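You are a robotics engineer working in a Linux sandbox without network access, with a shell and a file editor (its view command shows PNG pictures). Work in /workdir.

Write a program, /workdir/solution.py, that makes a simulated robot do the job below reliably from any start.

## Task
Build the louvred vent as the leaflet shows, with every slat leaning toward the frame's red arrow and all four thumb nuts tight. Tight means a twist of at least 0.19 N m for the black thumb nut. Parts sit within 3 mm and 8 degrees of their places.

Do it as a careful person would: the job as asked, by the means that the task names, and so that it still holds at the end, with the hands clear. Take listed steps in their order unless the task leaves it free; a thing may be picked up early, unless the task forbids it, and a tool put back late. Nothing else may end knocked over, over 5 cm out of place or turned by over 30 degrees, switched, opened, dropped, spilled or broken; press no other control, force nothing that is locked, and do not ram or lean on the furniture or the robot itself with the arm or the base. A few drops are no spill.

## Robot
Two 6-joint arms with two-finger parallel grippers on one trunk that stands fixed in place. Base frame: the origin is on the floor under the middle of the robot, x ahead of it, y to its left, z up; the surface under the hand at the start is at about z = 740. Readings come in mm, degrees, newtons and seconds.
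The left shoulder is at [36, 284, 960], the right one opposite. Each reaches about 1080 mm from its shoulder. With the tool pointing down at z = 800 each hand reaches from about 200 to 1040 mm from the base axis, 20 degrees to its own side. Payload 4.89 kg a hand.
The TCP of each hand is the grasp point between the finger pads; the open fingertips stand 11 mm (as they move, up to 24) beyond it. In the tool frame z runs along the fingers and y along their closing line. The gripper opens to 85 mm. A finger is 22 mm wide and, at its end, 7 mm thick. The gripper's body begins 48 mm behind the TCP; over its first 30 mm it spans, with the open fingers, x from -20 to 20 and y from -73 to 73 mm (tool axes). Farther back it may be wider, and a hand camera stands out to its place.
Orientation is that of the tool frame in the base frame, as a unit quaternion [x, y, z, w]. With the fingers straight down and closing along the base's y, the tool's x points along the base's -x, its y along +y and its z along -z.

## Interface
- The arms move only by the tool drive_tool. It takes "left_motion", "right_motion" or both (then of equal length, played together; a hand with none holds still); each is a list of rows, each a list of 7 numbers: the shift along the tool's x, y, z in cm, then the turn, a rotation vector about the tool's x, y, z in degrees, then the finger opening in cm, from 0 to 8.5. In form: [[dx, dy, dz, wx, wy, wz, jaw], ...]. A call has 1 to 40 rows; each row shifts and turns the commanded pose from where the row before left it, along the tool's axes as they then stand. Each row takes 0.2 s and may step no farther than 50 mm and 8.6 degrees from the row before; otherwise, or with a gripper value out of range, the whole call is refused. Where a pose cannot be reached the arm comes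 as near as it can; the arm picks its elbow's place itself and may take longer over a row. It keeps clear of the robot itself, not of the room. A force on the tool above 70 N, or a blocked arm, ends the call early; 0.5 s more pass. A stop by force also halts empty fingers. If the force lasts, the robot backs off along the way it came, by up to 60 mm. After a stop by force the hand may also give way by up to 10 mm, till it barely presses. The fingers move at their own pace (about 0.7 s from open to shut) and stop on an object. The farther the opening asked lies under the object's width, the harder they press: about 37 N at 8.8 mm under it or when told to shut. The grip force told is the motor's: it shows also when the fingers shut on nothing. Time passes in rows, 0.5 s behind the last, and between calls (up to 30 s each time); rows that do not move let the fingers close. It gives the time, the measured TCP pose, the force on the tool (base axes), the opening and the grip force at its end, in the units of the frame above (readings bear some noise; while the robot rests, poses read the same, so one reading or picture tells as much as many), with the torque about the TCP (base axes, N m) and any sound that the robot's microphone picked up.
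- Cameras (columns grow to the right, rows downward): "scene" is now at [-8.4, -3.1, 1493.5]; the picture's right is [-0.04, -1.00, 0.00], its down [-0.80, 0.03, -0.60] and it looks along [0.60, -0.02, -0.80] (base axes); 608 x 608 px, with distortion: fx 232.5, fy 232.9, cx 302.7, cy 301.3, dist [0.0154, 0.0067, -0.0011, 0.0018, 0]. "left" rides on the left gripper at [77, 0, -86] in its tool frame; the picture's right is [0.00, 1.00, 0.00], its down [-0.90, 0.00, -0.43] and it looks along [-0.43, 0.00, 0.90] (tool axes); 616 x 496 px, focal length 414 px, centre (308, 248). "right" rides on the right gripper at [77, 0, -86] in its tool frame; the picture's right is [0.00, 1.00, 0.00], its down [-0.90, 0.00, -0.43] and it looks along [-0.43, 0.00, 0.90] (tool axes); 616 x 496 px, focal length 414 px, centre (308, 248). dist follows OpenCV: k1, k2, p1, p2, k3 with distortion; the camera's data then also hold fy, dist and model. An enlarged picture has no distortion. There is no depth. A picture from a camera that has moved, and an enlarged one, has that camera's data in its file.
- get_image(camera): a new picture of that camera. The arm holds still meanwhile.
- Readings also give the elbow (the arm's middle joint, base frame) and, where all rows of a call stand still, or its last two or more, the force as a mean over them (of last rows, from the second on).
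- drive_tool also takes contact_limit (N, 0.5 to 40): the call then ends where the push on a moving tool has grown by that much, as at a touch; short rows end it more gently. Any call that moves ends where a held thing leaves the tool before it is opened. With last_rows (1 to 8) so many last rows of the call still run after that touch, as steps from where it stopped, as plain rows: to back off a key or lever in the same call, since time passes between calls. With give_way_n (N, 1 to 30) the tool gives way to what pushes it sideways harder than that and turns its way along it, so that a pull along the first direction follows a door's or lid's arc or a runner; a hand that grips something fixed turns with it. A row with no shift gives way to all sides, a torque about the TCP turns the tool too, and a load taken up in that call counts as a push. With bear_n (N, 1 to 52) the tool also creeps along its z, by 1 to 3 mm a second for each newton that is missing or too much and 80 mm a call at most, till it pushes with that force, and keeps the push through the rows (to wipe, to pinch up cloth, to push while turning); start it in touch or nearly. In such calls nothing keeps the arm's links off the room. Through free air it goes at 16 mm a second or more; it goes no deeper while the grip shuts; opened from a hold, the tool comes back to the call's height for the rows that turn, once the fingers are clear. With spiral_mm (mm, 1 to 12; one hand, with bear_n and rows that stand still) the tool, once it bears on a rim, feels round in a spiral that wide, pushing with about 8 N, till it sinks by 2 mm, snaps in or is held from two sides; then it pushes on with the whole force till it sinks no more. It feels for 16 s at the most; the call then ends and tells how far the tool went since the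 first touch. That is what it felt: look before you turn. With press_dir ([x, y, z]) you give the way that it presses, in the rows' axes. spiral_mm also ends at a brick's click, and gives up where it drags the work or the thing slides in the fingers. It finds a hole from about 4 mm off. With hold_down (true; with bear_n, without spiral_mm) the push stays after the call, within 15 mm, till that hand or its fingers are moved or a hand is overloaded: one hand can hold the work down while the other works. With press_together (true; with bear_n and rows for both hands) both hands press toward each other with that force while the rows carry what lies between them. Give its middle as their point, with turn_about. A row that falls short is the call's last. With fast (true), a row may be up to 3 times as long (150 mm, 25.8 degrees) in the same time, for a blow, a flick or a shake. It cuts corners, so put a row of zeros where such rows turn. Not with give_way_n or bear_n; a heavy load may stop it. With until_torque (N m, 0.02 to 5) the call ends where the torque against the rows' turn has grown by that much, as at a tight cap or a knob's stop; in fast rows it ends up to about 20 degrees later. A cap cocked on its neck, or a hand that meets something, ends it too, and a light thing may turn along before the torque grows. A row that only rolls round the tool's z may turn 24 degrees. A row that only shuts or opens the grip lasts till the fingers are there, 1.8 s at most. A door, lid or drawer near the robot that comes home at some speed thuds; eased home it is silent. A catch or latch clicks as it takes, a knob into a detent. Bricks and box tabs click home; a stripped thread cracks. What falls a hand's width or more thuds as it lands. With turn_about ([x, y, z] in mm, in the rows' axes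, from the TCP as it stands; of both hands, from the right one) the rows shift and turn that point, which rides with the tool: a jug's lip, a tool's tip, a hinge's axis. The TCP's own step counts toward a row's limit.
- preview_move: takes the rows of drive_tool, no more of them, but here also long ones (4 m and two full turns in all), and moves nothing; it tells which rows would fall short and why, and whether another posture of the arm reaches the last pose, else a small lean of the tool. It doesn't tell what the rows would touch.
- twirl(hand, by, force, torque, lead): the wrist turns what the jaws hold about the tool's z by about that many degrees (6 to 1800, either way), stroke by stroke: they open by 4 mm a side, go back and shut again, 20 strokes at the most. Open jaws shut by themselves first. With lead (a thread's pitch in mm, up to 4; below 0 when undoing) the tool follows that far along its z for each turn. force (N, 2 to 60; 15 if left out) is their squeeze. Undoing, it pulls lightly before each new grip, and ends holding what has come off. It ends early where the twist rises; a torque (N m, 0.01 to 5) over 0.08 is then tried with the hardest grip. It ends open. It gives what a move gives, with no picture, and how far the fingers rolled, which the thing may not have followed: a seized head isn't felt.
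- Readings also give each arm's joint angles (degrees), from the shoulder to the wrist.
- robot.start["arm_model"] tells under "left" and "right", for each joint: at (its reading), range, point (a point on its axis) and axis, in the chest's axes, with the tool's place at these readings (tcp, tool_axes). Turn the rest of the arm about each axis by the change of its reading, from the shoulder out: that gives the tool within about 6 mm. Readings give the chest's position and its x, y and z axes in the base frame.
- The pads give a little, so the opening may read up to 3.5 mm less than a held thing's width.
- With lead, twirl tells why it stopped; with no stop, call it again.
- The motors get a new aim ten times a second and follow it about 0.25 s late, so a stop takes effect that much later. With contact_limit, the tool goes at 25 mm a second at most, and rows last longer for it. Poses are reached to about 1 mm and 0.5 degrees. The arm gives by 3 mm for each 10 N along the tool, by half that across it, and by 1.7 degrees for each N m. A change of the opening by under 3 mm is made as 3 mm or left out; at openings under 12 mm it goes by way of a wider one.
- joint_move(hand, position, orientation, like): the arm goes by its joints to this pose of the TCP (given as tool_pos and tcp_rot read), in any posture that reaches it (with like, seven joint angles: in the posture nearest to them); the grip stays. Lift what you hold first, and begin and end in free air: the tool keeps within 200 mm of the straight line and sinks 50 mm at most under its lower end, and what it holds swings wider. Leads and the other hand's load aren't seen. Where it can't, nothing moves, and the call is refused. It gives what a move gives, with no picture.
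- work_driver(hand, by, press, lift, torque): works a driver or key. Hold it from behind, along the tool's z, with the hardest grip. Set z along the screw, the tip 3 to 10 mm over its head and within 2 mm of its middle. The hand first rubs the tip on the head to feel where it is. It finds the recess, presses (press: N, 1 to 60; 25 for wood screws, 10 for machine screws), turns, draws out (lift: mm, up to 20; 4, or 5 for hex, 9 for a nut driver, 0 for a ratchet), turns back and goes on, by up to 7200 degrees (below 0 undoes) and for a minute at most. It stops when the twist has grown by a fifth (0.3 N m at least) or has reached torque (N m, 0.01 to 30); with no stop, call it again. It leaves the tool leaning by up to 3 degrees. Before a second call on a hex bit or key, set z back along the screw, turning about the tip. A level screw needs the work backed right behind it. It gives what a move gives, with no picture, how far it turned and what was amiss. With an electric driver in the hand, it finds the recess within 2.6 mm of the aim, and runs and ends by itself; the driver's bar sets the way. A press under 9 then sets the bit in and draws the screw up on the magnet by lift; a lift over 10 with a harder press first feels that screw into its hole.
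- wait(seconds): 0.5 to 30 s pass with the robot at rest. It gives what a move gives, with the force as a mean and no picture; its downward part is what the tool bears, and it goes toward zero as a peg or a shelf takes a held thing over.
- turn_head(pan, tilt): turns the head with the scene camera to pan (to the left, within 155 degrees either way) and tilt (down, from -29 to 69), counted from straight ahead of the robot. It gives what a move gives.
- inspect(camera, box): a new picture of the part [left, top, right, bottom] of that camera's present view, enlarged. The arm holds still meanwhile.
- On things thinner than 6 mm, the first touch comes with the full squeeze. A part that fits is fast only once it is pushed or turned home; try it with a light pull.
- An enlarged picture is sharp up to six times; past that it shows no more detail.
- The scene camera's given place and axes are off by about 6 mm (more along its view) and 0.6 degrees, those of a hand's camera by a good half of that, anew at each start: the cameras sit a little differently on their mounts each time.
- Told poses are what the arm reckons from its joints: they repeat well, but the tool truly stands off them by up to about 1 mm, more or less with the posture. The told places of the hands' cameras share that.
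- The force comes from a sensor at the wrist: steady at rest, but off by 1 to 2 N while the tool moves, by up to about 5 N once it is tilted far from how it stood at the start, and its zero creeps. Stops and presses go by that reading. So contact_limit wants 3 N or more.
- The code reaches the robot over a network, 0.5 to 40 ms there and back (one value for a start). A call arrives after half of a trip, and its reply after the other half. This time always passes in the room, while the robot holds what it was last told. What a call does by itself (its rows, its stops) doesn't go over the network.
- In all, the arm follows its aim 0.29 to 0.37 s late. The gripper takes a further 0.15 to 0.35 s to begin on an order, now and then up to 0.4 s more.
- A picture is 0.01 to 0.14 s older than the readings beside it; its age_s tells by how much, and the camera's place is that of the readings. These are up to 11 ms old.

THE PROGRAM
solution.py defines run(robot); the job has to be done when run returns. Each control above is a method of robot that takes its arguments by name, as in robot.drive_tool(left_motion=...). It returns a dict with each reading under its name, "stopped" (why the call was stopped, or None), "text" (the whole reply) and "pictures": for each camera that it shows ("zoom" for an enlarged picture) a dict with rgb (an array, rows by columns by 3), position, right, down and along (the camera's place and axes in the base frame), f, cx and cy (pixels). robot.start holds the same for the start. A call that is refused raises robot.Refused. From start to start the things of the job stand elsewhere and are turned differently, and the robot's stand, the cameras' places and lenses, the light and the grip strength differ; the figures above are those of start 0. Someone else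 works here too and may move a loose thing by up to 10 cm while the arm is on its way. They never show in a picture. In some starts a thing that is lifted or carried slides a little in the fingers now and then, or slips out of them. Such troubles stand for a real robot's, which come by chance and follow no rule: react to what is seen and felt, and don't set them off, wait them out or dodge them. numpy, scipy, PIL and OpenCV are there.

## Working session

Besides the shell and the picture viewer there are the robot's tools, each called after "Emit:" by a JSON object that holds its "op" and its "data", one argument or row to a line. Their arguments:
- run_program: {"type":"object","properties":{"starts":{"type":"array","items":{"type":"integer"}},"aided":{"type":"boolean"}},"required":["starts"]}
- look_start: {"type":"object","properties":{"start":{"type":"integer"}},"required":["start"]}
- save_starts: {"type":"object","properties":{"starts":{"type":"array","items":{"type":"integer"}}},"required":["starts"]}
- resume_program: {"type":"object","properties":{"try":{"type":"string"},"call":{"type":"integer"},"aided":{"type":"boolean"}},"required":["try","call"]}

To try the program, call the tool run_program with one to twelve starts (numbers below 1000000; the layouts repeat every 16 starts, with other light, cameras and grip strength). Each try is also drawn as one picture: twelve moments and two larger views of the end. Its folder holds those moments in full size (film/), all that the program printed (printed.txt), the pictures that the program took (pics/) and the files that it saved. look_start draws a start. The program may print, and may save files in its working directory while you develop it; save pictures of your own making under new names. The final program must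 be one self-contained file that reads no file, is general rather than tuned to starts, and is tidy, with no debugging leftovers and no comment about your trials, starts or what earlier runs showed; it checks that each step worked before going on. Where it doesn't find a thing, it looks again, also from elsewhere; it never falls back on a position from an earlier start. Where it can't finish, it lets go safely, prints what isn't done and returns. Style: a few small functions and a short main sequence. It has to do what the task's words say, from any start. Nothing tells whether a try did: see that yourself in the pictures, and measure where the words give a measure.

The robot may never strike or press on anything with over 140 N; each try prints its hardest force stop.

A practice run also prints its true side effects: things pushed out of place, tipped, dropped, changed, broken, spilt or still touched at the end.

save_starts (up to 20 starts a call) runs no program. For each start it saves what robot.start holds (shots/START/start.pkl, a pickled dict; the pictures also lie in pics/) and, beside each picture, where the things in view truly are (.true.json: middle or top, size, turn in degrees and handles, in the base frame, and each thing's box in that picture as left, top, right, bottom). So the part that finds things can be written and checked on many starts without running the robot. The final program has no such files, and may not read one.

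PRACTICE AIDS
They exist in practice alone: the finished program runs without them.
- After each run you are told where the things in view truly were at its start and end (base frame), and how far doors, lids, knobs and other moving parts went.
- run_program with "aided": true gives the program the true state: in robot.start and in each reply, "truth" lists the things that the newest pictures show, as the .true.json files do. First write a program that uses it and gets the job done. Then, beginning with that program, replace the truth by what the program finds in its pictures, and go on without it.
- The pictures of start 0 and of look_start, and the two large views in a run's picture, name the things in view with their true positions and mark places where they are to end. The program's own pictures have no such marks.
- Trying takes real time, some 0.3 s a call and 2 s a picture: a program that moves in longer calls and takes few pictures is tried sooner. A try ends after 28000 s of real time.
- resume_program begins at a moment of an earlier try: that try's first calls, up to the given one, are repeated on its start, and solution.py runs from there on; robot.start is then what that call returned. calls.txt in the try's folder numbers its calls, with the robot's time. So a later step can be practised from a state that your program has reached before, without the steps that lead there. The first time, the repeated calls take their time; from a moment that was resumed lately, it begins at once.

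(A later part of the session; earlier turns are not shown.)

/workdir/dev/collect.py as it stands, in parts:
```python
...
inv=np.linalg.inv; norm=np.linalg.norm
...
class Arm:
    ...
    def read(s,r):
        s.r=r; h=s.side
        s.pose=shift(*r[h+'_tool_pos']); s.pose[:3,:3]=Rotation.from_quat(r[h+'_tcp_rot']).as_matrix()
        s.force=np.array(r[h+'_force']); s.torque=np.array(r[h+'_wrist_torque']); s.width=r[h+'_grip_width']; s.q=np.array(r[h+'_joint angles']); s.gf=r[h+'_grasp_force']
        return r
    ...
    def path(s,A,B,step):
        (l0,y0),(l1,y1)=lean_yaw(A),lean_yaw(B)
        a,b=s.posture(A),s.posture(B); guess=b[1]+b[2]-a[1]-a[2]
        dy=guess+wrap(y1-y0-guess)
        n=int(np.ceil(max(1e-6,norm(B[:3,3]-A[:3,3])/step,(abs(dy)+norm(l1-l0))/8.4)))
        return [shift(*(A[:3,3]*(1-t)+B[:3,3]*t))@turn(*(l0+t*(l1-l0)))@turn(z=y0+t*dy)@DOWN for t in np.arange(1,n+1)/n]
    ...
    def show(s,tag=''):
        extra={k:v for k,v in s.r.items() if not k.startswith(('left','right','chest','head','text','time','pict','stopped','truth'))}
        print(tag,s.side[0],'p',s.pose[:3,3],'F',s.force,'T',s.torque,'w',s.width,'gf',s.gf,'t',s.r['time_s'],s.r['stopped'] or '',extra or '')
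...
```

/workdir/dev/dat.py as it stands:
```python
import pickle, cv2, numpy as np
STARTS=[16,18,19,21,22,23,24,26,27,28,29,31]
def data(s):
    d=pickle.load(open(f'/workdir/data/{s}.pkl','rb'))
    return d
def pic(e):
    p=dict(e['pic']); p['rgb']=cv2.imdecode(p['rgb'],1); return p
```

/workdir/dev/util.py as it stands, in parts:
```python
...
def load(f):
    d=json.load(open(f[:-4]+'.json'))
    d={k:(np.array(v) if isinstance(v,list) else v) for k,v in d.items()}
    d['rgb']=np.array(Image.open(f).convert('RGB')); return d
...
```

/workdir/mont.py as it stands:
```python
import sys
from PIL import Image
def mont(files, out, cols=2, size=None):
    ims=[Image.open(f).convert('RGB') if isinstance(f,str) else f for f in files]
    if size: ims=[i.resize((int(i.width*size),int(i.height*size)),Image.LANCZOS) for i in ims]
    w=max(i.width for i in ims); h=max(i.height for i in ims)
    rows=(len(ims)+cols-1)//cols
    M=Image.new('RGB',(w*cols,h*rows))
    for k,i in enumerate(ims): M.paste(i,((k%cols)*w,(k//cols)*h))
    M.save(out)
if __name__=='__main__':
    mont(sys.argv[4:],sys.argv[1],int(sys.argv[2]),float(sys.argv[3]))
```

View /workdir/tmp/a.png

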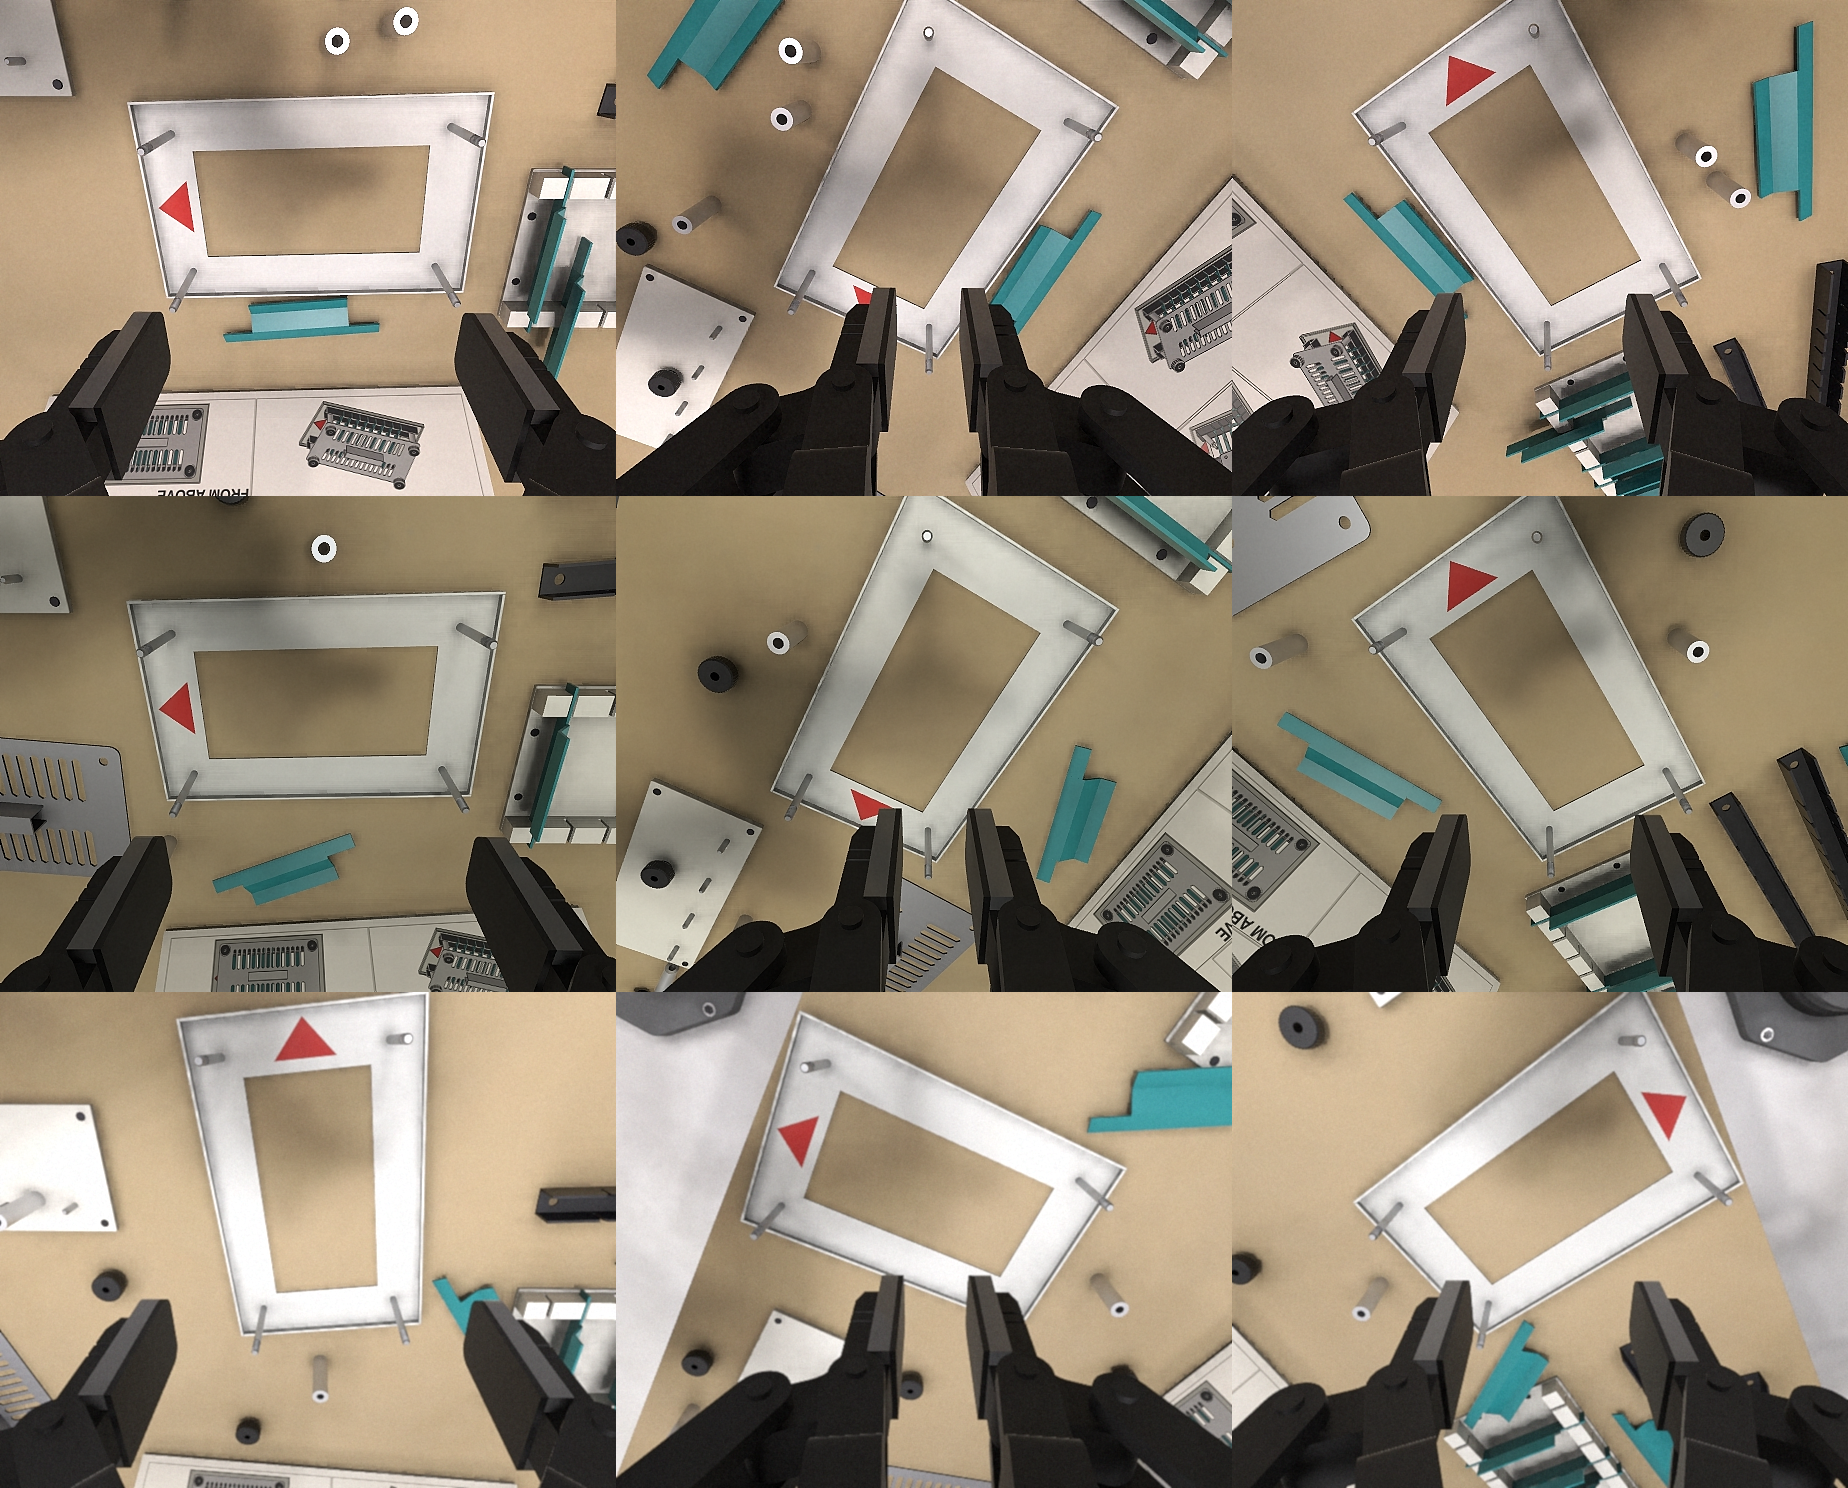

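```bash
mkdir -p /workdir/src && cd /workdir && cat > src/00_geometry.py <<'EOF'
"""Builds the louvred vent: combs, slats, sleeves, guard and thumb nuts, in the leaflet's order.

Lengths are in mm, angles in degrees, poses are 4 x 4 matrices in the base frame.
"""
from itertools import product

import cv2
import numpy as np
from numpy.linalg import inv, norm
from scipy.spatial import ConvexHull
from scipy.spatial.transform import Rotation

TABLE = 740
SIDES = (-1, 1)


# ---------------------------------------------------------------- geometry

def shift(x=0, y=0, z=0):
    pose = np.eye(4)
    pose[:3, 3] = x, y, z
    return pose


def turn(x=0, y=0, z=0):
    pose = np.eye(4)
    pose[:3, :3] = cv2.Rodrigues(np.radians([x, y, z]))[0]
    return pose


def turn_of(pose):
    return Rotation.from_matrix(pose[:3, :3]).as_rotvec(degrees=True)


def apply(pose, points):
    return np.asarray(points) @ pose[:3, :3].T + pose[:3, 3]


def nudged(pose, step):
    """The pose shifted by step[:3] and turned about its own origin by step[3:], in outer axes."""
    moved = turn(*step[3:]) @ pose
    moved[:3, 3] = pose[:3, 3] + step[:3]
    return moved


def unit(vectors):
    return vectors / (norm(vectors, axis=-1, keepdims=True) + 1e-9)


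class Solid:
    """A convex body: its corners and the planes that bound it."""

    def __init__(self, corners):
        self.corners = np.array(corners, float)
        self.planes = np.unique(ConvexHull(self.corners).equations.round(4), axis=0)


def box(xs, ys, zs):
    return Solid(list(product(xs, ys, zs)))


def prism(outline, zs):
    return Solid([(x, y, z) for x, y in outline for z in zs])


def rod(radius, zs, x=0, y=0, facets=20):
    angles = np.arange(facets) * 2 * np.pi / facets
    return prism(zip(x + radius * np.cos(angles), y + radius * np.sin(angles)), zs)


def pierced(solids, eye, points, reach):
    """Which rays from the eye meet a solid within reach times the way to their point."""
    planes = np.vstack([solid.planes for solid in solids]).astype('f4')
    firsts = np.cumsum([0] + [len(solid.planes) for solid in solids[:-1]])
    slope = planes[:, :3] @ (points - eye).T.astype('f4') + np.float32(1e-9)
    way = -(planes[:, :3] @ eye + planes[:, 3]).astype('f4')[:, None] / slope
    enter = np.maximum.reduceat(np.where(slope < 0, way, 0), firsts)
    leave = np.minimum.reduceat(np.where(slope > 0, way, reach), firsts)
    return (np.maximum(enter, 0) < np.minimum(leave, reach)).any(0)


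EOF
cat > src/10_shapes.py <<'EOF'
# ---------------------------------------------------------------- shapes

# Mixes of red, green and blue in which a colour stands out from what lies around it.
TINTS = {'teal': (-1, .5, .5), 'dark': (-.5, -.4, -.1), 'pale': (-1, 0, 1.3), 'red': (1, -1, 0),
         'grey': (-1.5, 0, 1.5), 'bright': (0, .3, .7)}
STUDS = [(104 * i, 58 * j) for i, j in ((-1, -1), (1, 1), (1, -1), (-1, 1))]
SLOTS = (np.arange(8) - 3.5) * 20.7


class Shape:
    """A rigid kind of thing. Its body and each mark on it is a tint with convex solids."""

    def __init__(self, name, body, *marks):
        self.name, self.solids, self.layers = name, body[1], (body, *marks)
        self.corners = np.vstack([solid.corners for solid in self.solids])
        self.radius = norm(self.corners, axis=1).max()


def frame_shape():
    body = [rod(3, (2, 63), x, y, 8) for x, y in STUDS]
    for s in SIDES:
        body += [box((-130, 130), (45 * s, 82 * s), (0, 2)), box((90 * s, 130 * s), (-82, 82), (0, 2)),
                 box((-130, 130), (80 * s, 82 * s), (0, 7)), box((128 * s, 130 * s), (-82, 82), (0, 7))]
    return Shape('frame', ('pale', body), ('red', [prism([(124, 0), (98, 22), (98, -22)], (2, 2.3))]))


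def comb_shape():
    body = [box((-116, 116), (-11, 11), (-10, -8))]
    for s in SIDES:
        wall = (9 * s, 11 * s)
        body.append(box((-116, 116), wall, (-10, -4)))
        for a, b in zip([-116, *(SLOTS + 1.2)], [*(SLOTS - 1.2), 116]):
            top = [(a + 1.7 * (a > -116), 10), (b - 1.7 * (b < 116), 10)]
            body.append(Solid([(x, y, z) for x, z in [*product((a, b), (-5, 8)), *top] for y in wall]))
    return Shape('comb', ('dark', body), ('bright', [rod(3.5, (-8, -7.9), 104 * s) for s in SIDES]))


def slat_shape():
    blade = Solid([(6 * s + .6 * t, y, 8 * s - .45 * t) for s, t, y in product(SIDES, SIDES, (-44, 44))])
    foot, tab = box((-6.75, -5.25), (-72, 72), (-20, -8)), box((5.25, 6.75), (-44, 44), (8, 20))
    return Shape('slat', ('teal', [foot, blade, tab]))


def guard_shape():
    plate = prism([(x * i, y * j) for x, y in ((118, 66), (116.3, 70.3), (112, 72))
                   for i, j in product(SIDES, SIDES)], (0, 2))
    return Shape('guard', ('grey', [plate, box((-45, 45), (-9, 9), (2, 22))]))


def finger_tip(width):
    """How far the fingertips stand beyond the TCP at an opening."""
    return np.sqrt(57.5 ** 2 - (width / 2 - 5.7) ** 2) - 33.2


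def pads_shape(width):
    tip, inner = finger_tip(width), width / 2
    return Shape('pads', ('dark', [box((-11, 11), (s * inner, s * (inner + 7)), (tip - 37.5, tip)) for s in SIDES]))


def hand_shape(width):
    tip, inner, body = finger_tip(width), width / 2, []
    for s in SIDES:
        body.append(Solid([(x, s * (inner + y), tip - z) for x in (-11, 11)
                           for y, z in ((7, 2), (10, 2), (17, 7), (20, 38), (7, 38))]))
        body.append(Solid([(x, s * y, z) for x in (-20, 20) for y, z in
                           ((inner, tip - 38), (inner + 32, tip - 36), (73, -55), (60, -80), (inner, -80))]))
    return Shape('hand', ('dark', body))


FRAME, COMB, SLAT, GUARD = frame_shape(), comb_shape(), slat_shape(), guard_shape()
SLEEVE = Shape('sleeve', ('pale', [rod(7, (-23, 23))]),
               ('dark', [rod(3.5, (23 * s, 23.1 * s)) for s in SIDES]))
NUT = Shape('nut', ('dark', [rod(13, (-2, 8)), rod(8, (-8, -2))]),
            ('dark', [rod(3.35, (8 * s, 8.1 * s)) for s in SIDES]))


EOF
cat > src/20_vision.py <<'EOF'
# ---------------------------------------------------------------- measuring in pictures

class View:
    """A pinhole picture with the camera's pose and the shapes that always block its sight."""

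    def __init__(self, rgb, camera, focal, centre, blockers=()):
        self.rgb, self.camera, self.focal, self.centre = rgb.astype('f4'), camera, focal, np.array(centre)
        self.blockers, self.tinted = list(blockers), {}

    def pixels(self, points):
        """Where points given in the camera's axes show."""
        return points[..., :2] / np.maximum(points[..., 2:], 1) * self.focal + self.centre

    def shows(self, pixels, margin=3):
        return ((pixels > margin) & (pixels < np.array(self.rgb.shape[1::-1]) - margin)).all(-1)

    def sample(self, tint, pixels):
        if tint not in self.tinted:
            self.tinted[tint] = cv2.GaussianBlur(self.rgb @ np.float32(TINTS[tint]), (0, 0), .7)
        return cv2.remap(self.tinted[tint], pixels.astype('f4'), None, cv2.INTER_LINEAR,
                         borderMode=cv2.BORDER_REPLICATE)


def rim(view, solid, seen, spacing=3):
    """Points along a solid's silhouette, with the outward direction of each in the picture."""
    flat = view.pixels(apply(seen, solid.corners))
    order = cv2.convexHull(flat.astype('f4'), returnPoints=False)[:, 0]
    order = np.append(order, order[0])
    sides = np.diff(flat[order], axis=0)
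    run = np.append(0, np.cumsum(np.minimum(norm(sides, axis=1), 900)))
    at = np.interp(np.arange(.5, run[-1], min(spacing, run[-1] / 16)), run, np.arange(len(run)))
    side, part = at.astype(int), (at % 1)[:, None]
    points = solid.corners[order[side]] * (1 - part) + solid.corners[order[side + 1]] * part
    return points, unit(sides[side, ::-1] * [1, -1])


def outline(view, shape, pose, others=()):
    """The visible outline of a shape: for each layer its tint, points and outward directions."""
    seen, layers = inv(view.camera) @ pose, []
    eye = inv(seen)[:3, 3]
    for tint, solids in shape.layers:
        points, outward = map(np.vstack, zip(*(rim(view, solid, seen) for solid in solids)))
        ahead = apply(seen, points)
        beside = points + (outward * ahead[:, 2:] * 1.5 / view.focal) @ seen[:2, :3]
        keep = view.shows(view.pixels(ahead)) & (ahead[:, 2] > 20)
        if solids is shape.solids:
            keep[keep] = ~pierced(solids, eye, beside[keep], 9)
        else:
            keep[keep] = ~pierced(shape.solids, eye, points[keep], .998)
        for other, place in [*view.blockers, *others]:
            there = inv(place) @ pose
            keep[keep] = ~pierced(other.solids, apply(there, eye), apply(there, beside[keep]), .99)
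        if keep.any():
            layers.append((tint, points[keep], outward[keep]))
    return layers


def edges(view, tint, pixels, outward, reach):
    """How far outward of each pixel the tint falls off, and how sure that edge is (0 to 1)."""
    steps = np.arange(-reach - 2, reach + 2.1)
    profile = view.sample(tint, pixels[:, None] + steps[:, None] * outward[:, None])
    fall = profile[:, :-2] - profile[:, 2:]
    before, middle, after = fall[:, :-2], fall[:, 1:-1], fall[:, 2:]
    peaks = np.where((middle >= before) & (middle > after), middle, 0).clip(0)
    best = np.arange(len(pixels)), (peaks * np.exp(-.5 * (steps[2:-2] / reach) ** 2)).argmax(1)
    fine = (before - after)[best] / np.minimum(2 * (before - 2 * middle + after)[best], -1e-3)
    return steps[2:-2][best[1]] + fine.clip(-1, 1), peaks[best] ** 2 / (peaks[best] ** 2 + 10 ** 2)


def solve(marks, poses, spread, values, reach):
    """Moves the values till the outlines lie on the pictures' edges; also gives the share that does.

    marks holds a view and an outline for each pose, in camera axes, that poses(values) gives.
    spread says how far each value may be from zero.
    """
    def project(values):
        return [view.pixels(apply(seen, points))
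                for (view, layers), seen in zip(marks, poses(values)) for _, points, _ in layers]

    strands = [(view, tint, outward) for view, layers in marks for tint, _, outward in layers]
    if not strands:
        return values, 0
    normals, pixels = np.vstack([outward for *_, outward in strands]), project(values)
    found = [edges(view, tint, at, outward, reach) for (view, tint, outward), at in zip(strands, pixels)]
    (offset, sure), pixels = map(np.hstack, zip(*found)), np.vstack(pixels)
    slopes = np.array([((np.vstack(project(values + step)) - pixels) * normals).sum(1) / .01
                       for step in .01 * np.eye(len(values))]).T
    stiffness, change = 1 / np.square(spread), np.zeros(len(values))
    for scale in np.geomspace(reach, max(.7, reach / 4), 5):
        weight = sure / (1 + ((offset - slopes @ change) / scale) ** 2) ** 2 / 4
        change = np.linalg.solve(slopes.T * weight @ slopes + np.diag(stiffness),
                                 slopes.T * weight @ offset - stiffness * values)
    return values + change, np.mean(sure * np.exp(-.5 * (offset - slopes @ change) ** 2 / 1.2 ** 2))


def fit(views, shape, pose, spread, others=(), reaches=(8, 4, 2, 2)):
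    """The pose near the given one at which a shape best matches the views, and how well (0 to 1)."""
    step, cameras = np.zeros(6), [inv(view.camera) for view in views]
    for reach in reaches:
        marks = [(view, outline(view, shape, nudged(pose, step), others)) for view in views]
        step, match = solve(marks, lambda x: cameras @ nudged(pose, x), spread, step, reach)
    return nudged(pose, step), match


MOUNT = shift(76.8, 0, -86.2) @ turn(y=-25.5) @ turn(z=90)
EOF
cat > dev/v.py <<'EOF'
import sys,glob,time,os
sys.path.insert(0,'/workdir'); sys.path.insert(0,'/workdir/dev')
for f in sorted(glob.glob('/workdir/src/*.py')): exec(compile(open(f).read(),f,'exec'))
from dat import *
from mont import mont
from PIL import Image
np.set_printoptions(precision=2, suppress=True, linewidth=170)
KIND={'frame':FRAME,'comb':COMB,'slat':SLAT,'guard':GUARD,'sleeve':SLEEVE,'nut':NUT}
def tpose(t):
    n=t['name'].split()[-1]
    P=shift(*t['centre'])@turn(z=t['yaw'])@turn(y=t['tilt'])
    if n in('frame','guard'): P[2,3]=t['foot_top_z'][0]
    return KIND[n],P
def campose(p):
    C=np.eye(4); C[:3,:3]=np.array([p['right'],p['down'],p['along']]).T; C[:3,3]=p['position']
    u,_,vt=np.linalg.svd(C[:3,:3]); C[:3,:3]=u@vt; return C
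def hview(e,mount=MOUNT):
    p=pic(e); tool=campose(p)@inv(MOUNT); w=e['width']
    v=View(p['rgb'],tool@mount,p['f'],(p['cx']-.5,p['cy']-.5),[(pads_shape(w),tool),(hand_shape(w),tool)]); v.tool=tool; v.width=w
    return v
def draw(view,items,scale=2,crop=None,others=()):
    im=cv2.resize(view.rgb.clip(0,255).astype('u1'),None,fx=scale,fy=scale,interpolation=cv2.INTER_CUBIC); allp=[]
    for shape,pose in items:
        for tint,pts,out in outline(view,shape,pose,others):
            px=view.pixels(apply(inv(view.camera)@pose,pts)); allp.append(px)
            for u,v in (px+.5)*scale-.5: cv2.circle(im,(int(round(u)),int(round(v))),0 if scale<3 else 1,(255,0,255),-1)
    if crop is not None and allp:
        a=np.vstack(allp); c=(a.min(0)+a.max(0))/2*scale
        im=cv2.getRectSubPix(im,(crop,crop) if np.isscalar(crop) else crop,(int(c[0])+.5,int(c[1])+.5))
    return Image.fromarray(im)
EOF
cat > dev/t1.py <<'EOF'
from v import *
def calib(es,F,fingers=True):
    views=[hview(e) for e in es]; x=np.zeros(12)
    for v in views: v.allb=v.blockers
    for reach in (24,16,8,4,2,2):
        marks=[]
        for v in views:
            v.camera=v.tool@nudged(MOUNT,x[:6]); v.blockers=v.allb
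            marks.append((v,outline(v,FRAME,nudged(F,x[6:]))))
        if fingers:
          for v in views:
            v.blockers=[]
            o=outline(v,pads_shape(v.width),v.tool)
            marks.append((v,[(t,p[m],n[m]) for t,p,n in o for m in [(p[:,2]>finger_tip(v.width)-2)|((abs(p[:,1])<v.width/2+.1)&(p[:,2]>finger_tip(v.width)-30))]]))
        def poses(x):
            m=inv(nudged(MOUNT,x[:6])); f=nudged(F,x[6:])
            return [m@inv(v.tool)@f for v in views]+[m]*len(views)
        x,q=solve(marks,poses,[4,4,4,.5,.5,.5,20,20,1,.1,.1,5],x,reach)
    for v in views: v.camera=v.tool@nudged(MOUNT,x[:6])
    return x,q,views
if __name__=='__main__':
  M={}
  for s in STARTS:
    d=data(s); F=tpose([t for t in d['things'] if 'frame' in t['name']][0])[1]
    for side in ('left','right'):
        es=[e for e in d['log'] if e['tag']=='cal' and e['side']==side]
        if not es: continue
        t=time.time(); x,q,views=calib(es,F); t=time.time()-t
        x2,q2,_=calib(es,F,False)
        M[s,side]=nudged(MOUNT,x[:6])
        print(s,side[0],len(es),x,'%.2f'%q,'|',(x2-x)[:6],'%.2f %.1fs'%(q2,t))
        if s==23 and side=='right':
            mont([draw(v,[(FRAME,nudged(F,x[6:])),(pads_shape(v.width),v.tool),(hand_shape(v.width),v.tool)],3) for v in views[2:]],'tmp/a.png',1)
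  pickle.dump(M,open('tmp/mounts.pkl','wb'))
EOF
PYTHONPATH=dev python dev/t1.py
```

```text
Traceback (most recent call last):
  File "/workdir/dev/t1.py", line 1, in <module>
    from v import *
  File "/workdir/dev/v.py", line 3, in <module>
    for f in sorted(glob.glob('/workdir/src/*.py')): exec(compile(open(f).read(),f,'exec'))
                                                     ~~~~^^^^^^^^^^^^^^^^^^^^^^^^^^^^^^^^^^
  File "/workdir/src/00_geometry.py", line 7, in <module>
    import cv2
ModuleNotFoundError: No module named 'cv2'
```

View /workdir/tmp/a.png

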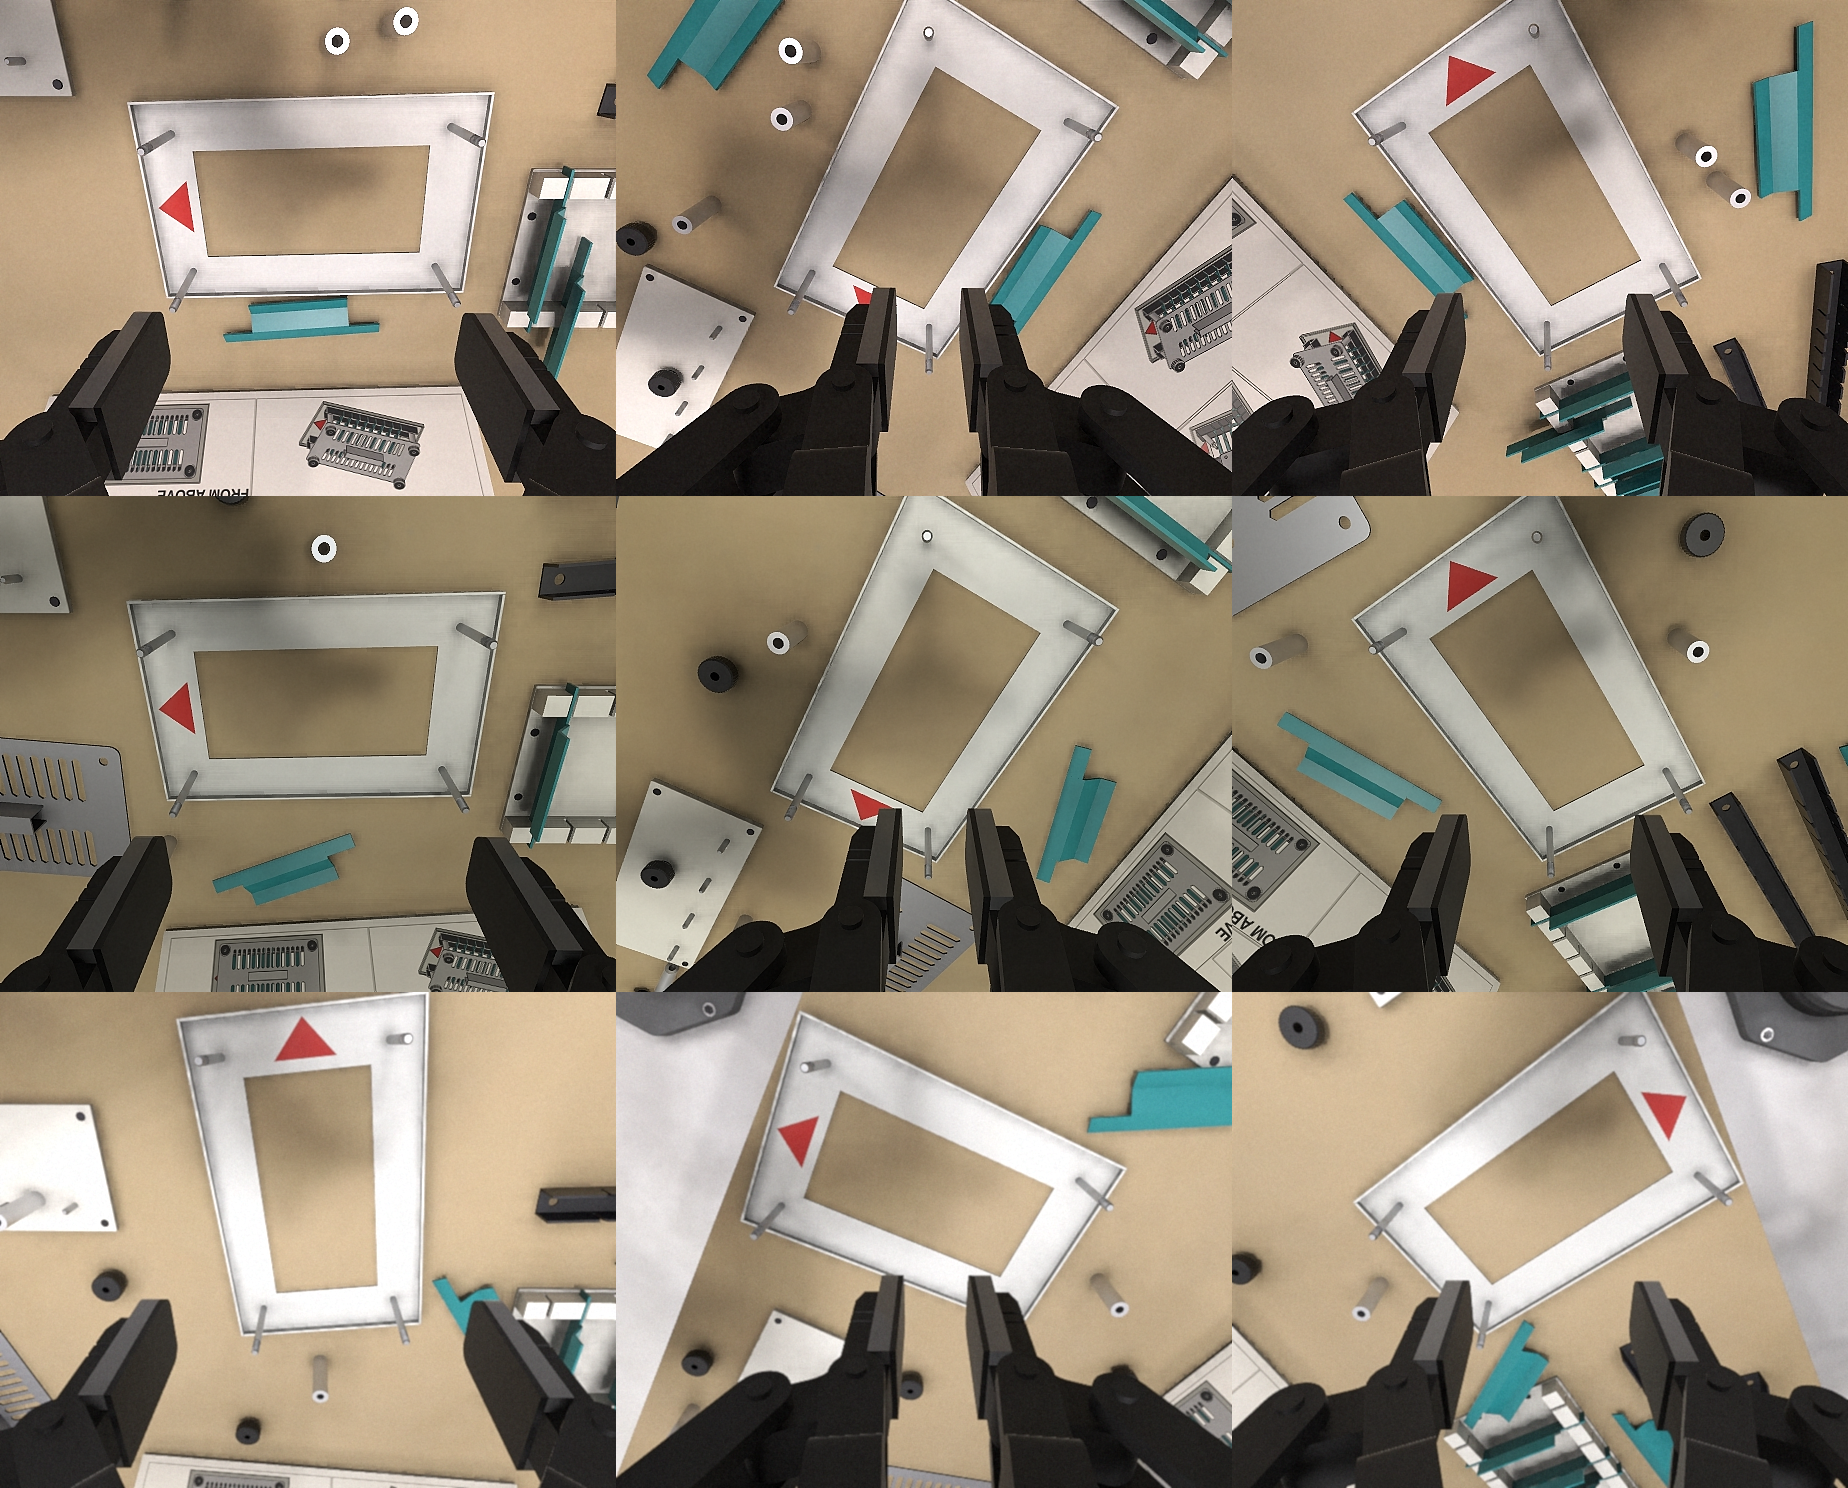

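```bash
cd /workdir && rm tmp/a.png; python dev/t1.py
```

```text
16 l 3 [ 0.83  0.22  1.83  0.19 -0.2  -0.01 -0.66  0.61 -1.96  0.01  0.05  0.19] 0.83 | [ 1.36  0.1  -1.32 -0.03 -0.23  0.13] 0.85 0.3s
16 r 3 [ 2.77  1.37  0.14 -0.48 -0.04 -0.12  0.94  1.06 -1.86  0.04  0.02  0.31] 0.83 | [ 1.13  0.92 -1.17  0.14 -0.19  0.04] 0.85 0.3s
18 l 3 [ 0.12 -4.03  4.72  0.06 -0.38 -0.29  0.67 -0.28 -2.01 -0.    0.03 -0.49] 0.80 | [ 0.67  1.44 -1.75  0.12 -0.11  0.4 ] 0.82 0.3s
18 r 3 [ 1.3  -2.2   1.63 -0.1  -0.08  0.06 -0.14 -1.12 -2.29  0.03  0.05 -0.22] 0.77 | [ 0.64  0.81 -2.04  0.17 -0.1  -0.1 ] 0.78 0.3s
19 l 3 [-2.31  3.54  8.3   0.05 -0.01 -0.07 -0.57 -0.2   0.64  0.05  0.02  0.32] 0.84 | [ 0.43 -0.23  0.31 -0.04 -0.08  0.01] 0.86 0.3s
19 r 3 [ 0.15 -2.24  4.57 -0.25  0.26  0.12  0.14  0.46 -2.44  0.04  0.01  0.38] 0.83 | [ 0.13  0.41 -2.63  0.07 -0.02 -0.01] 0.86 0.3s
21 l 3 [-2.38  4.59  4.57  0.04 -0.02  0.14 -0.78  0.41 -1.28 -0.02  0.03  0.43] 0.76 | [ 2.4  -2.32 -0.55 -0.33 -0.41 -0.23] 0.78 0.3s
21 r 3 [ 3.04 -3.11  5.63  0.09  0.12 -0.05  0.67 -0.12  0.31 -0.01  0.06  0.34] 0.84 | [ 0.69  0.11  0.23  0.02 -0.12  0.01] 0.86 0.3s
22 l 3 [-0.17  1.05 -2.01 -0.08  0.3  -0.15  1.24 -0.58  0.94 -0.01 -0.05 -0.3 ] 0.85 | [-0.02 -0.44  0.86 -0.08  0.    0.01] 0.87 0.4s
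22 r 3 [-1.38  1.7   0.64  0.26  0.12  0.01 -1.41  0.18 -2.65 -0.01 -0.03 -0.14] 0.84 | [-0.3  -0.37 -2.74 -0.05  0.06 -0.04] 0.87 0.3s
23 l 3 [-0.17  1.45  1.9   0.03  0.25  0.    1.34  0.29 -1.6  -0.03  0.04 -0.55] 0.81 | [ 1.72 -0.38 -0.88 -0.15 -0.29  0.23] 0.83 0.3s
23 r 3 [-1.15 -1.02  1.87  0.25  0.15 -0.09  0.43 -1.58 -2.05  0.01  0.03 -0.59] 0.86 | [ 0.58  0.71 -1.9   0.1  -0.1   0.09] 0.88 0.3s
24 l 3 [ 4.44 -0.69  5.26  0.13 -0.18  0.    0.38 -0.45 -1.79  0.02  0.03 -0.15] 0.77 | [-1.32  2.78 -2.87  0.38  0.25  0.39] 0.79 0.3s
24 r 3 [ 1.74 -1.79  2.77  0.2   0.2  -0.41  1.66 -0.01 -1.89  0.02  0.03 -0.26] 0.83 | [ 0.89  0.78 -1.56 -0.02 -0.15  0.47] 0.85 0.2s
26 l 3 [-1.72  0.55  8.77 -0.24  0.09  0.13 -0.35 -0.41 -1.84  0.06  0.03  0.34] 0.79 | [ 0.43 -0.3  -2.19 -0.01 -0.07 -0.14] 0.81 0.2s
26 r 3 [ 1.64 -1.05  0.91 -0.16 -0.22 -0.34 -1.64  1.01 -1.8   0.06 -0.01  0.34] 0.84 | [-0.25  0.21 -1.9  -0.09  0.05  0.4 ] 0.86 0.2s
27 l 3 [-1.78  3.91  4.11  0.16  0.25  0.16  1.27  0.43 -1.14 -0.01 -0.03 -0.71] 0.79 | [-0.77 -0.58 -1.57  0.    0.14 -0.31] 0.82 0.3s
27 r 3 [-3.11  1.8   9.83  0.09 -0.21 -0.22 -0.27 -1.32 -2.26 -0.02  0.03 -0.37] 0.86 | [ 0.26 -0.32 -1.95 -0.04 -0.02 -0.11] 0.88 0.3s
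28 l 3 [ 0.48  0.94 10.07 -0.19  0.38 -0.11 -0.2  -1.57 -1.5  -0.02 -0.06 -0.29] 0.87 | [-0.05  0.22 -2.03  0.02  0.01  0.06] 0.90 0.3s
28 r 3 [-2.56 -2.81  2.84  0.29 -0.19  0.15 -0.58  0.56 -2.2   0.03 -0.01 -0.58] 0.85 | [-0.33 -0.47 -2.17 -0.07  0.06 -0.02] 0.88 0.4s
29 l 3 [-0.16  2.05  9.56 -0.07 -0.29 -0.24 -0.49  0.25 -1.89  0.06  0.05  0.45] 0.79 | [ 1.65  0.79 -1.65  0.07 -0.29  0.2 ] 0.81 0.4s
29 r 3 [ 0.26 -0.38 -3.48 -0.08 -0.37 -0.14 -0.15  2.79 -2.06  0.07  0.06  0.6 ] 0.82 | [ 1.28  1.61 -1.16  0.25 -0.21  0.08] 0.85 0.3s
31 l 3 [-1.17 -2.6   6.04  0.08  0.18  0.1   0.42 -0.08 -2.18 -0.    0.06  0.09] 0.84 | [ 0.81 -0.28 -2.16 -0.01 -0.14 -0.12] 0.86 0.3s
31 r 3 [ 1.68  0.44 -4.85  0.14 -0.21 -0.12  0.14 -1.05 -2.11 -0.04  0.03 -0.16] 0.82 | [ 1.44 -0.66 -1.24 -0.11 -0.24 -0.02] 0.84 0.3s
```

View /workdir/tmp/a.png

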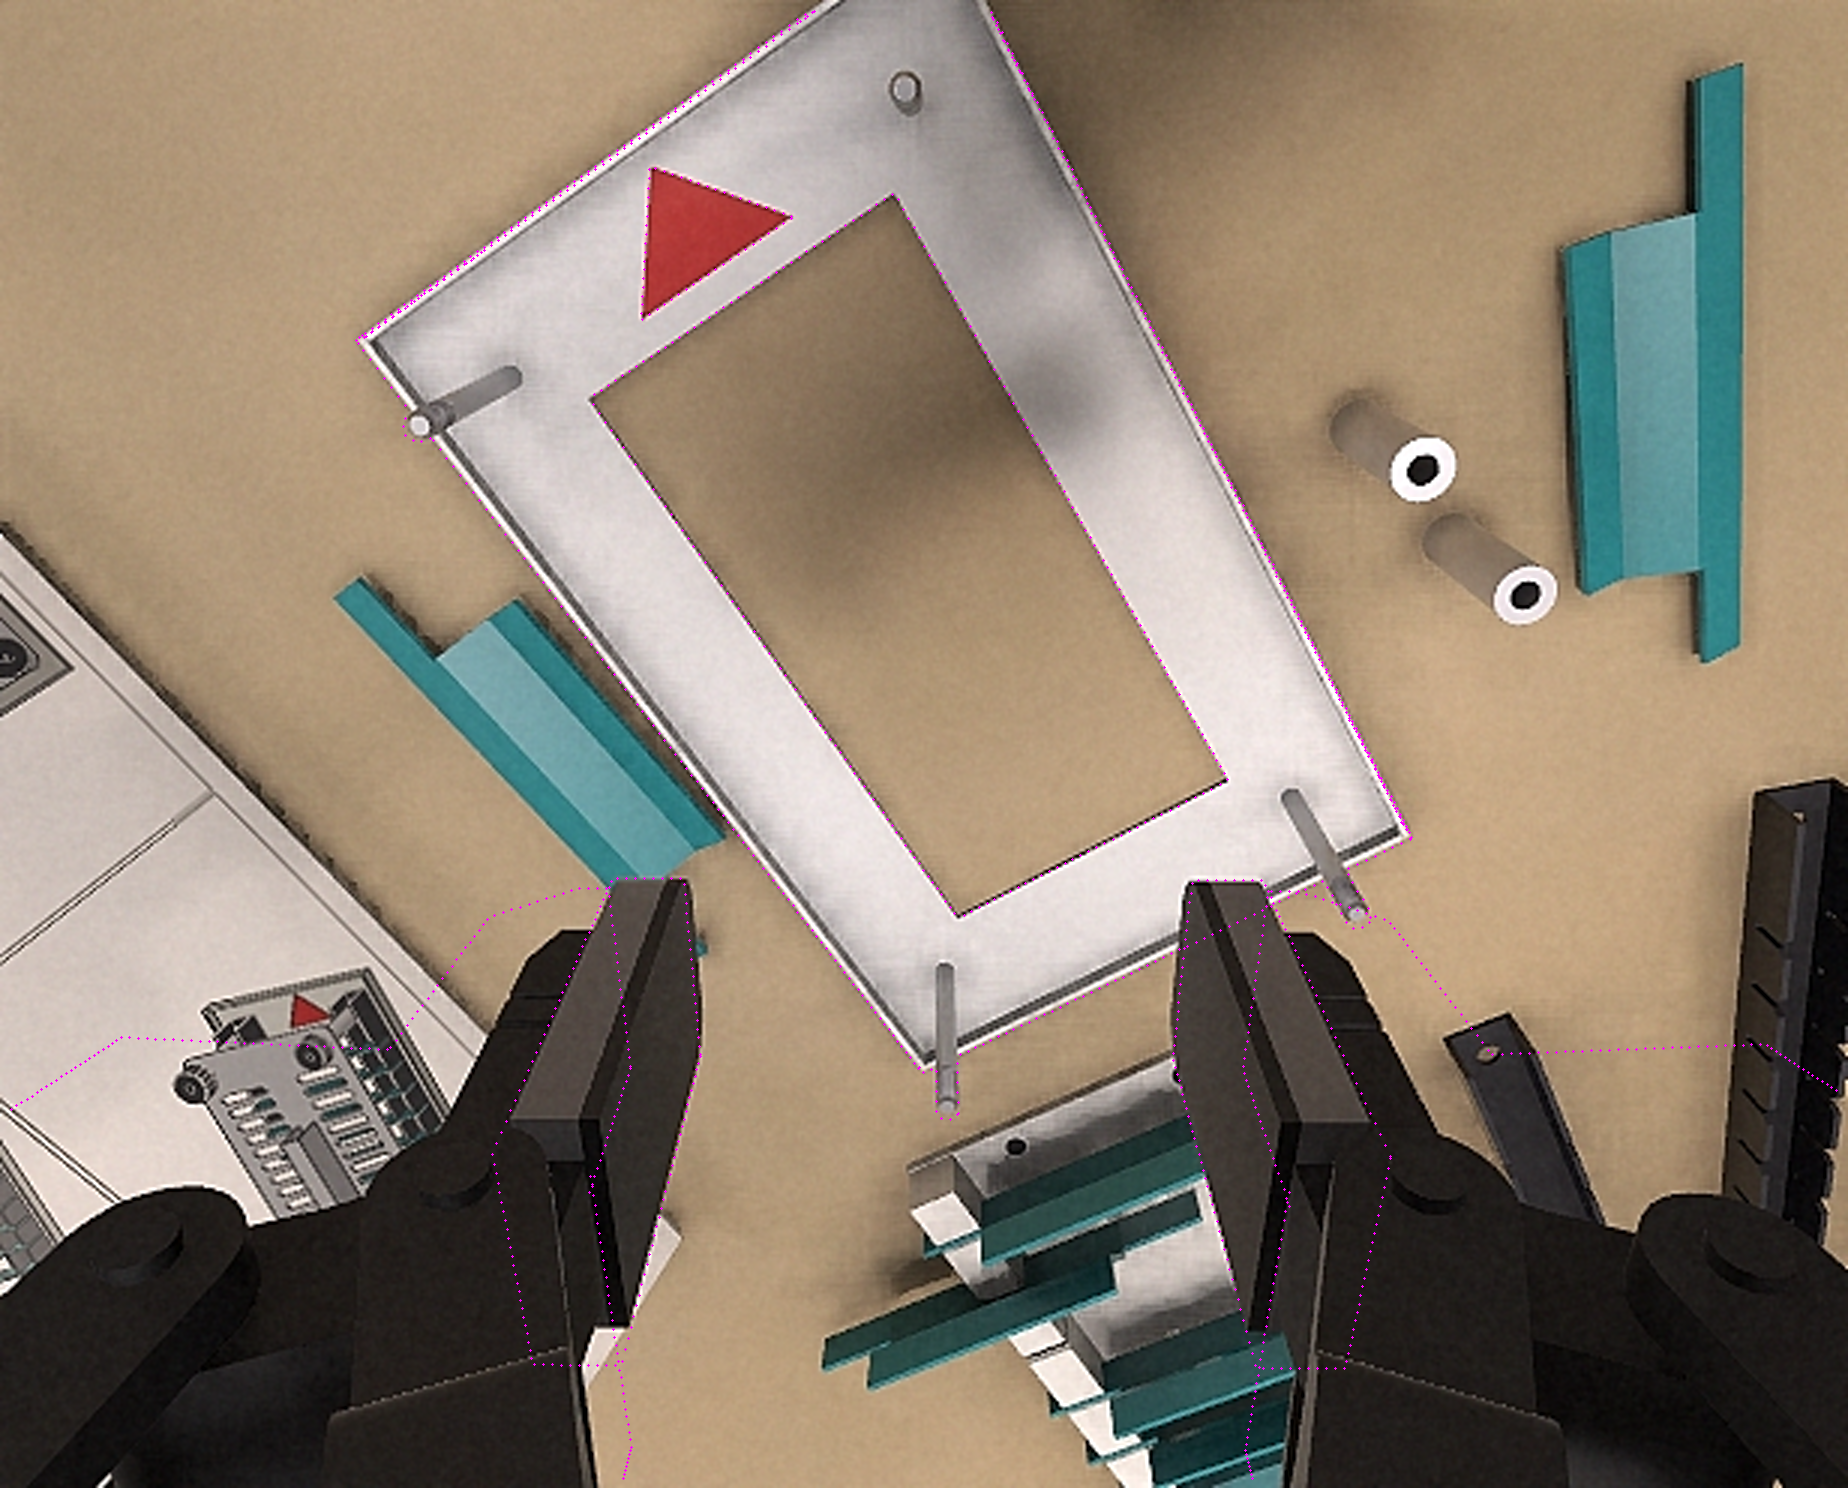

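```bash
cd /workdir && cat > dev/t2.py <<'EOF'
from v import *
M=pickle.load(open('tmp/mounts.pkl','rb'))
R={}
for s in STARTS:
    d=data(s); line={}
    for e in d['log']:
        if e['tag'] not in('near','far'): continue
        K,P=tpose(e['thing'])
        if K not in (SLAT,GUARD,COMB): continue
        v=hview(e,M[s,e['side']])
        Q,q=fit([v],K,P,[5,5,5,3,3,3])
        key=(K.name,e['tag'],'flat' if e['thing']['tilt']==66 else 'rack' if e['thing']['tilt']==3 else '')
        R.setdefault(key,[]).append([*(Q[:2,3]-P[:2,3]),Q[2,3],q]); line.setdefault((e['side'][0],)+key,[]).append(Q[2,3])
    print(s,' '.join('%s=%.1f'%('-'.join(k),np.median(v)) for k,v in sorted(line.items()) if k[1]=='slat'))
for k,v in sorted(R.items()): v=np.array(v); print(k,len(v),np.median(v,0),v.std(0))
EOF
python dev/t2.py
```

```text
16 l-slat-far-=748.8 l-slat-far-flat=740.4 l-slat-far-rack=768.3 l-slat-near-=748.5 l-slat-near-flat=740.0 l-slat-near-rack=767.7 r-slat-far-flat=739.5 r-slat-near-flat=739.3
18 l-slat-far-flat=740.0 l-slat-far-rack=768.6 l-slat-near-flat=739.8 l-slat-near-rack=767.5
19 l-slat-far-flat=742.6 l-slat-far-rack=768.9 l-slat-near-flat=742.7 l-slat-near-rack=769.9
21 l-slat-far-=766.9 l-slat-far-flat=740.5 l-slat-far-rack=768.6 l-slat-near-=762.0 l-slat-near-flat=740.2 l-slat-near-rack=767.7 r-slat-far-flat=743.5 r-slat-near-flat=743.6
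22 l-slat-far-flat=743.2 l-slat-far-rack=769.4 l-slat-near-flat=743.2 l-slat-near-rack=769.9
23 l-slat-far-flat=740.0 l-slat-far-rack=768.9 l-slat-near-flat=739.9 l-slat-near-rack=768.2 r-slat-far-flat=740.7 r-slat-near-flat=740.5
24 l-slat-far-flat=740.6 l-slat-far-rack=768.5 l-slat-near-flat=740.4 l-slat-near-rack=767.9
26 l-slat-far-=741.1 l-slat-far-flat=740.4 l-slat-far-rack=768.4 l-slat-near-=742.3 l-slat-near-flat=739.5 l-slat-near-rack=767.9
27 l-slat-far-=757.1 l-slat-far-flat=741.2 l-slat-far-rack=769.2 l-slat-near-=757.0 l-slat-near-flat=741.2 l-slat-near-rack=768.7
28 l-slat-far-=744.3 l-slat-far-flat=740.9 l-slat-far-rack=768.6 l-slat-near-=744.4 l-slat-near-flat=740.5 l-slat-near-rack=768.4
29 l-slat-far-flat=739.5 l-slat-far-rack=768.3 l-slat-near-flat=739.3 l-slat-near-rack=767.7
31 l-slat-far-=765.8 l-slat-far-flat=740.0 l-slat-far-rack=768.9 l-slat-near-=766.0 l-slat-near-flat=739.9 l-slat-near-rack=768.1 r-slat-far-flat=739.7 r-slat-near-flat=739.3
('comb', 'far', '') 24 [ -0.48  -0.15 746.19   0.78] [0.74 0.7  1.02 0.04]
('comb', 'near', '') 24 [ -0.02  -0.03 742.3    0.59] [0.43 1.72 3.57 0.06]
('guard', 'far', '') 12 [ -0.14   0.4  737.26   0.91] [0.95 1.3  0.9  0.03]
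('guard', 'near', '') 12 [  0.07   0.33 736.86   0.92] [0.82 1.11 0.77 0.02]
('slat', 'far', '') 6 [  0.69   0.44 752.94   0.84] [ 0.72  1.03 10.01  0.06]
('slat', 'far', 'flat') 34 [  0.37   0.2  740.43   0.9 ] [0.93 0.7  1.24 0.02]
('slat', 'far', 'rack') 56 [  0.29   0.01 768.7    0.77] [0.75 0.59 0.39 0.05]
('slat', 'near', '') 6 [  0.35   0.12 752.75   0.8 ] [0.59 1.08 8.87 0.03]
('slat', 'near', 'flat') 34 [  0.3   -0.11 740.24   0.84] [0.8  0.68 1.33 0.03]
('slat', 'near', 'rack') 56 [  0.68  -0.07 768.03   0.74] [0.71 0.51 0.87 0.05]
```

```bash
cd /workdir && cat > dev/t3.py <<'EOF'
from v import *
from t1 import calib
ims=[]
for s,side in [(19,'left'),(19,'right'),(22,'left'),(22,'right')]:
    d=data(s); F=tpose([t for t in d['things'] if 'frame' in t['name']][0])[1]
    es=[e for e in d['log'] if e['tag']=='cal' and e['side']==side]
    x,q,views=calib(es,F)
    print(s,side,[e['width'] for e in es],[ (inv(e['pose'])@campose(e['pic']))[:3,3] for e in es],es[0]['pic']['f'])
    v=views[0]; ims.append(draw(v,[(pads_shape(v.width),v.tool)],3).crop((100,850,600,1488)))
    v=views[1]; ims.append(draw(v,[(pads_shape(v.width),v.tool)],3).crop((680,800,1180,1438)))
mont(ims[:4],'tmp/a.png',4)
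EOF
python dev/t3.py
```

```text
19 left [85.1, 19.5, 49.5] [array([ 77.6,   0.2, -86.4]), array([ 77.18,   0.58, -86.48]), array([ 77.32,  -0.48, -86.18])] 413.9
19 right [85.1, 20.5, 50.5] [array([ 76.12,   1.  , -85.94]), array([ 77.02,   0.74, -86.06]), array([ 75.98,  -0.17, -85.56])] 413.9
22 left [85.3, 20.3, 50.4] [array([ 75.85,  -0.61, -86.6 ]), array([ 76.94,  -0.77, -86.42]), array([ 75.66,   0.85, -86.24])] 413.9
22 right [85.3, 19.5, 50.7] [array([ 78.04,  -0.34, -85.59]), array([ 77.15,  -1.08, -86.1 ]), array([ 77.93,   0.76, -86.1 ])] 413.9
```

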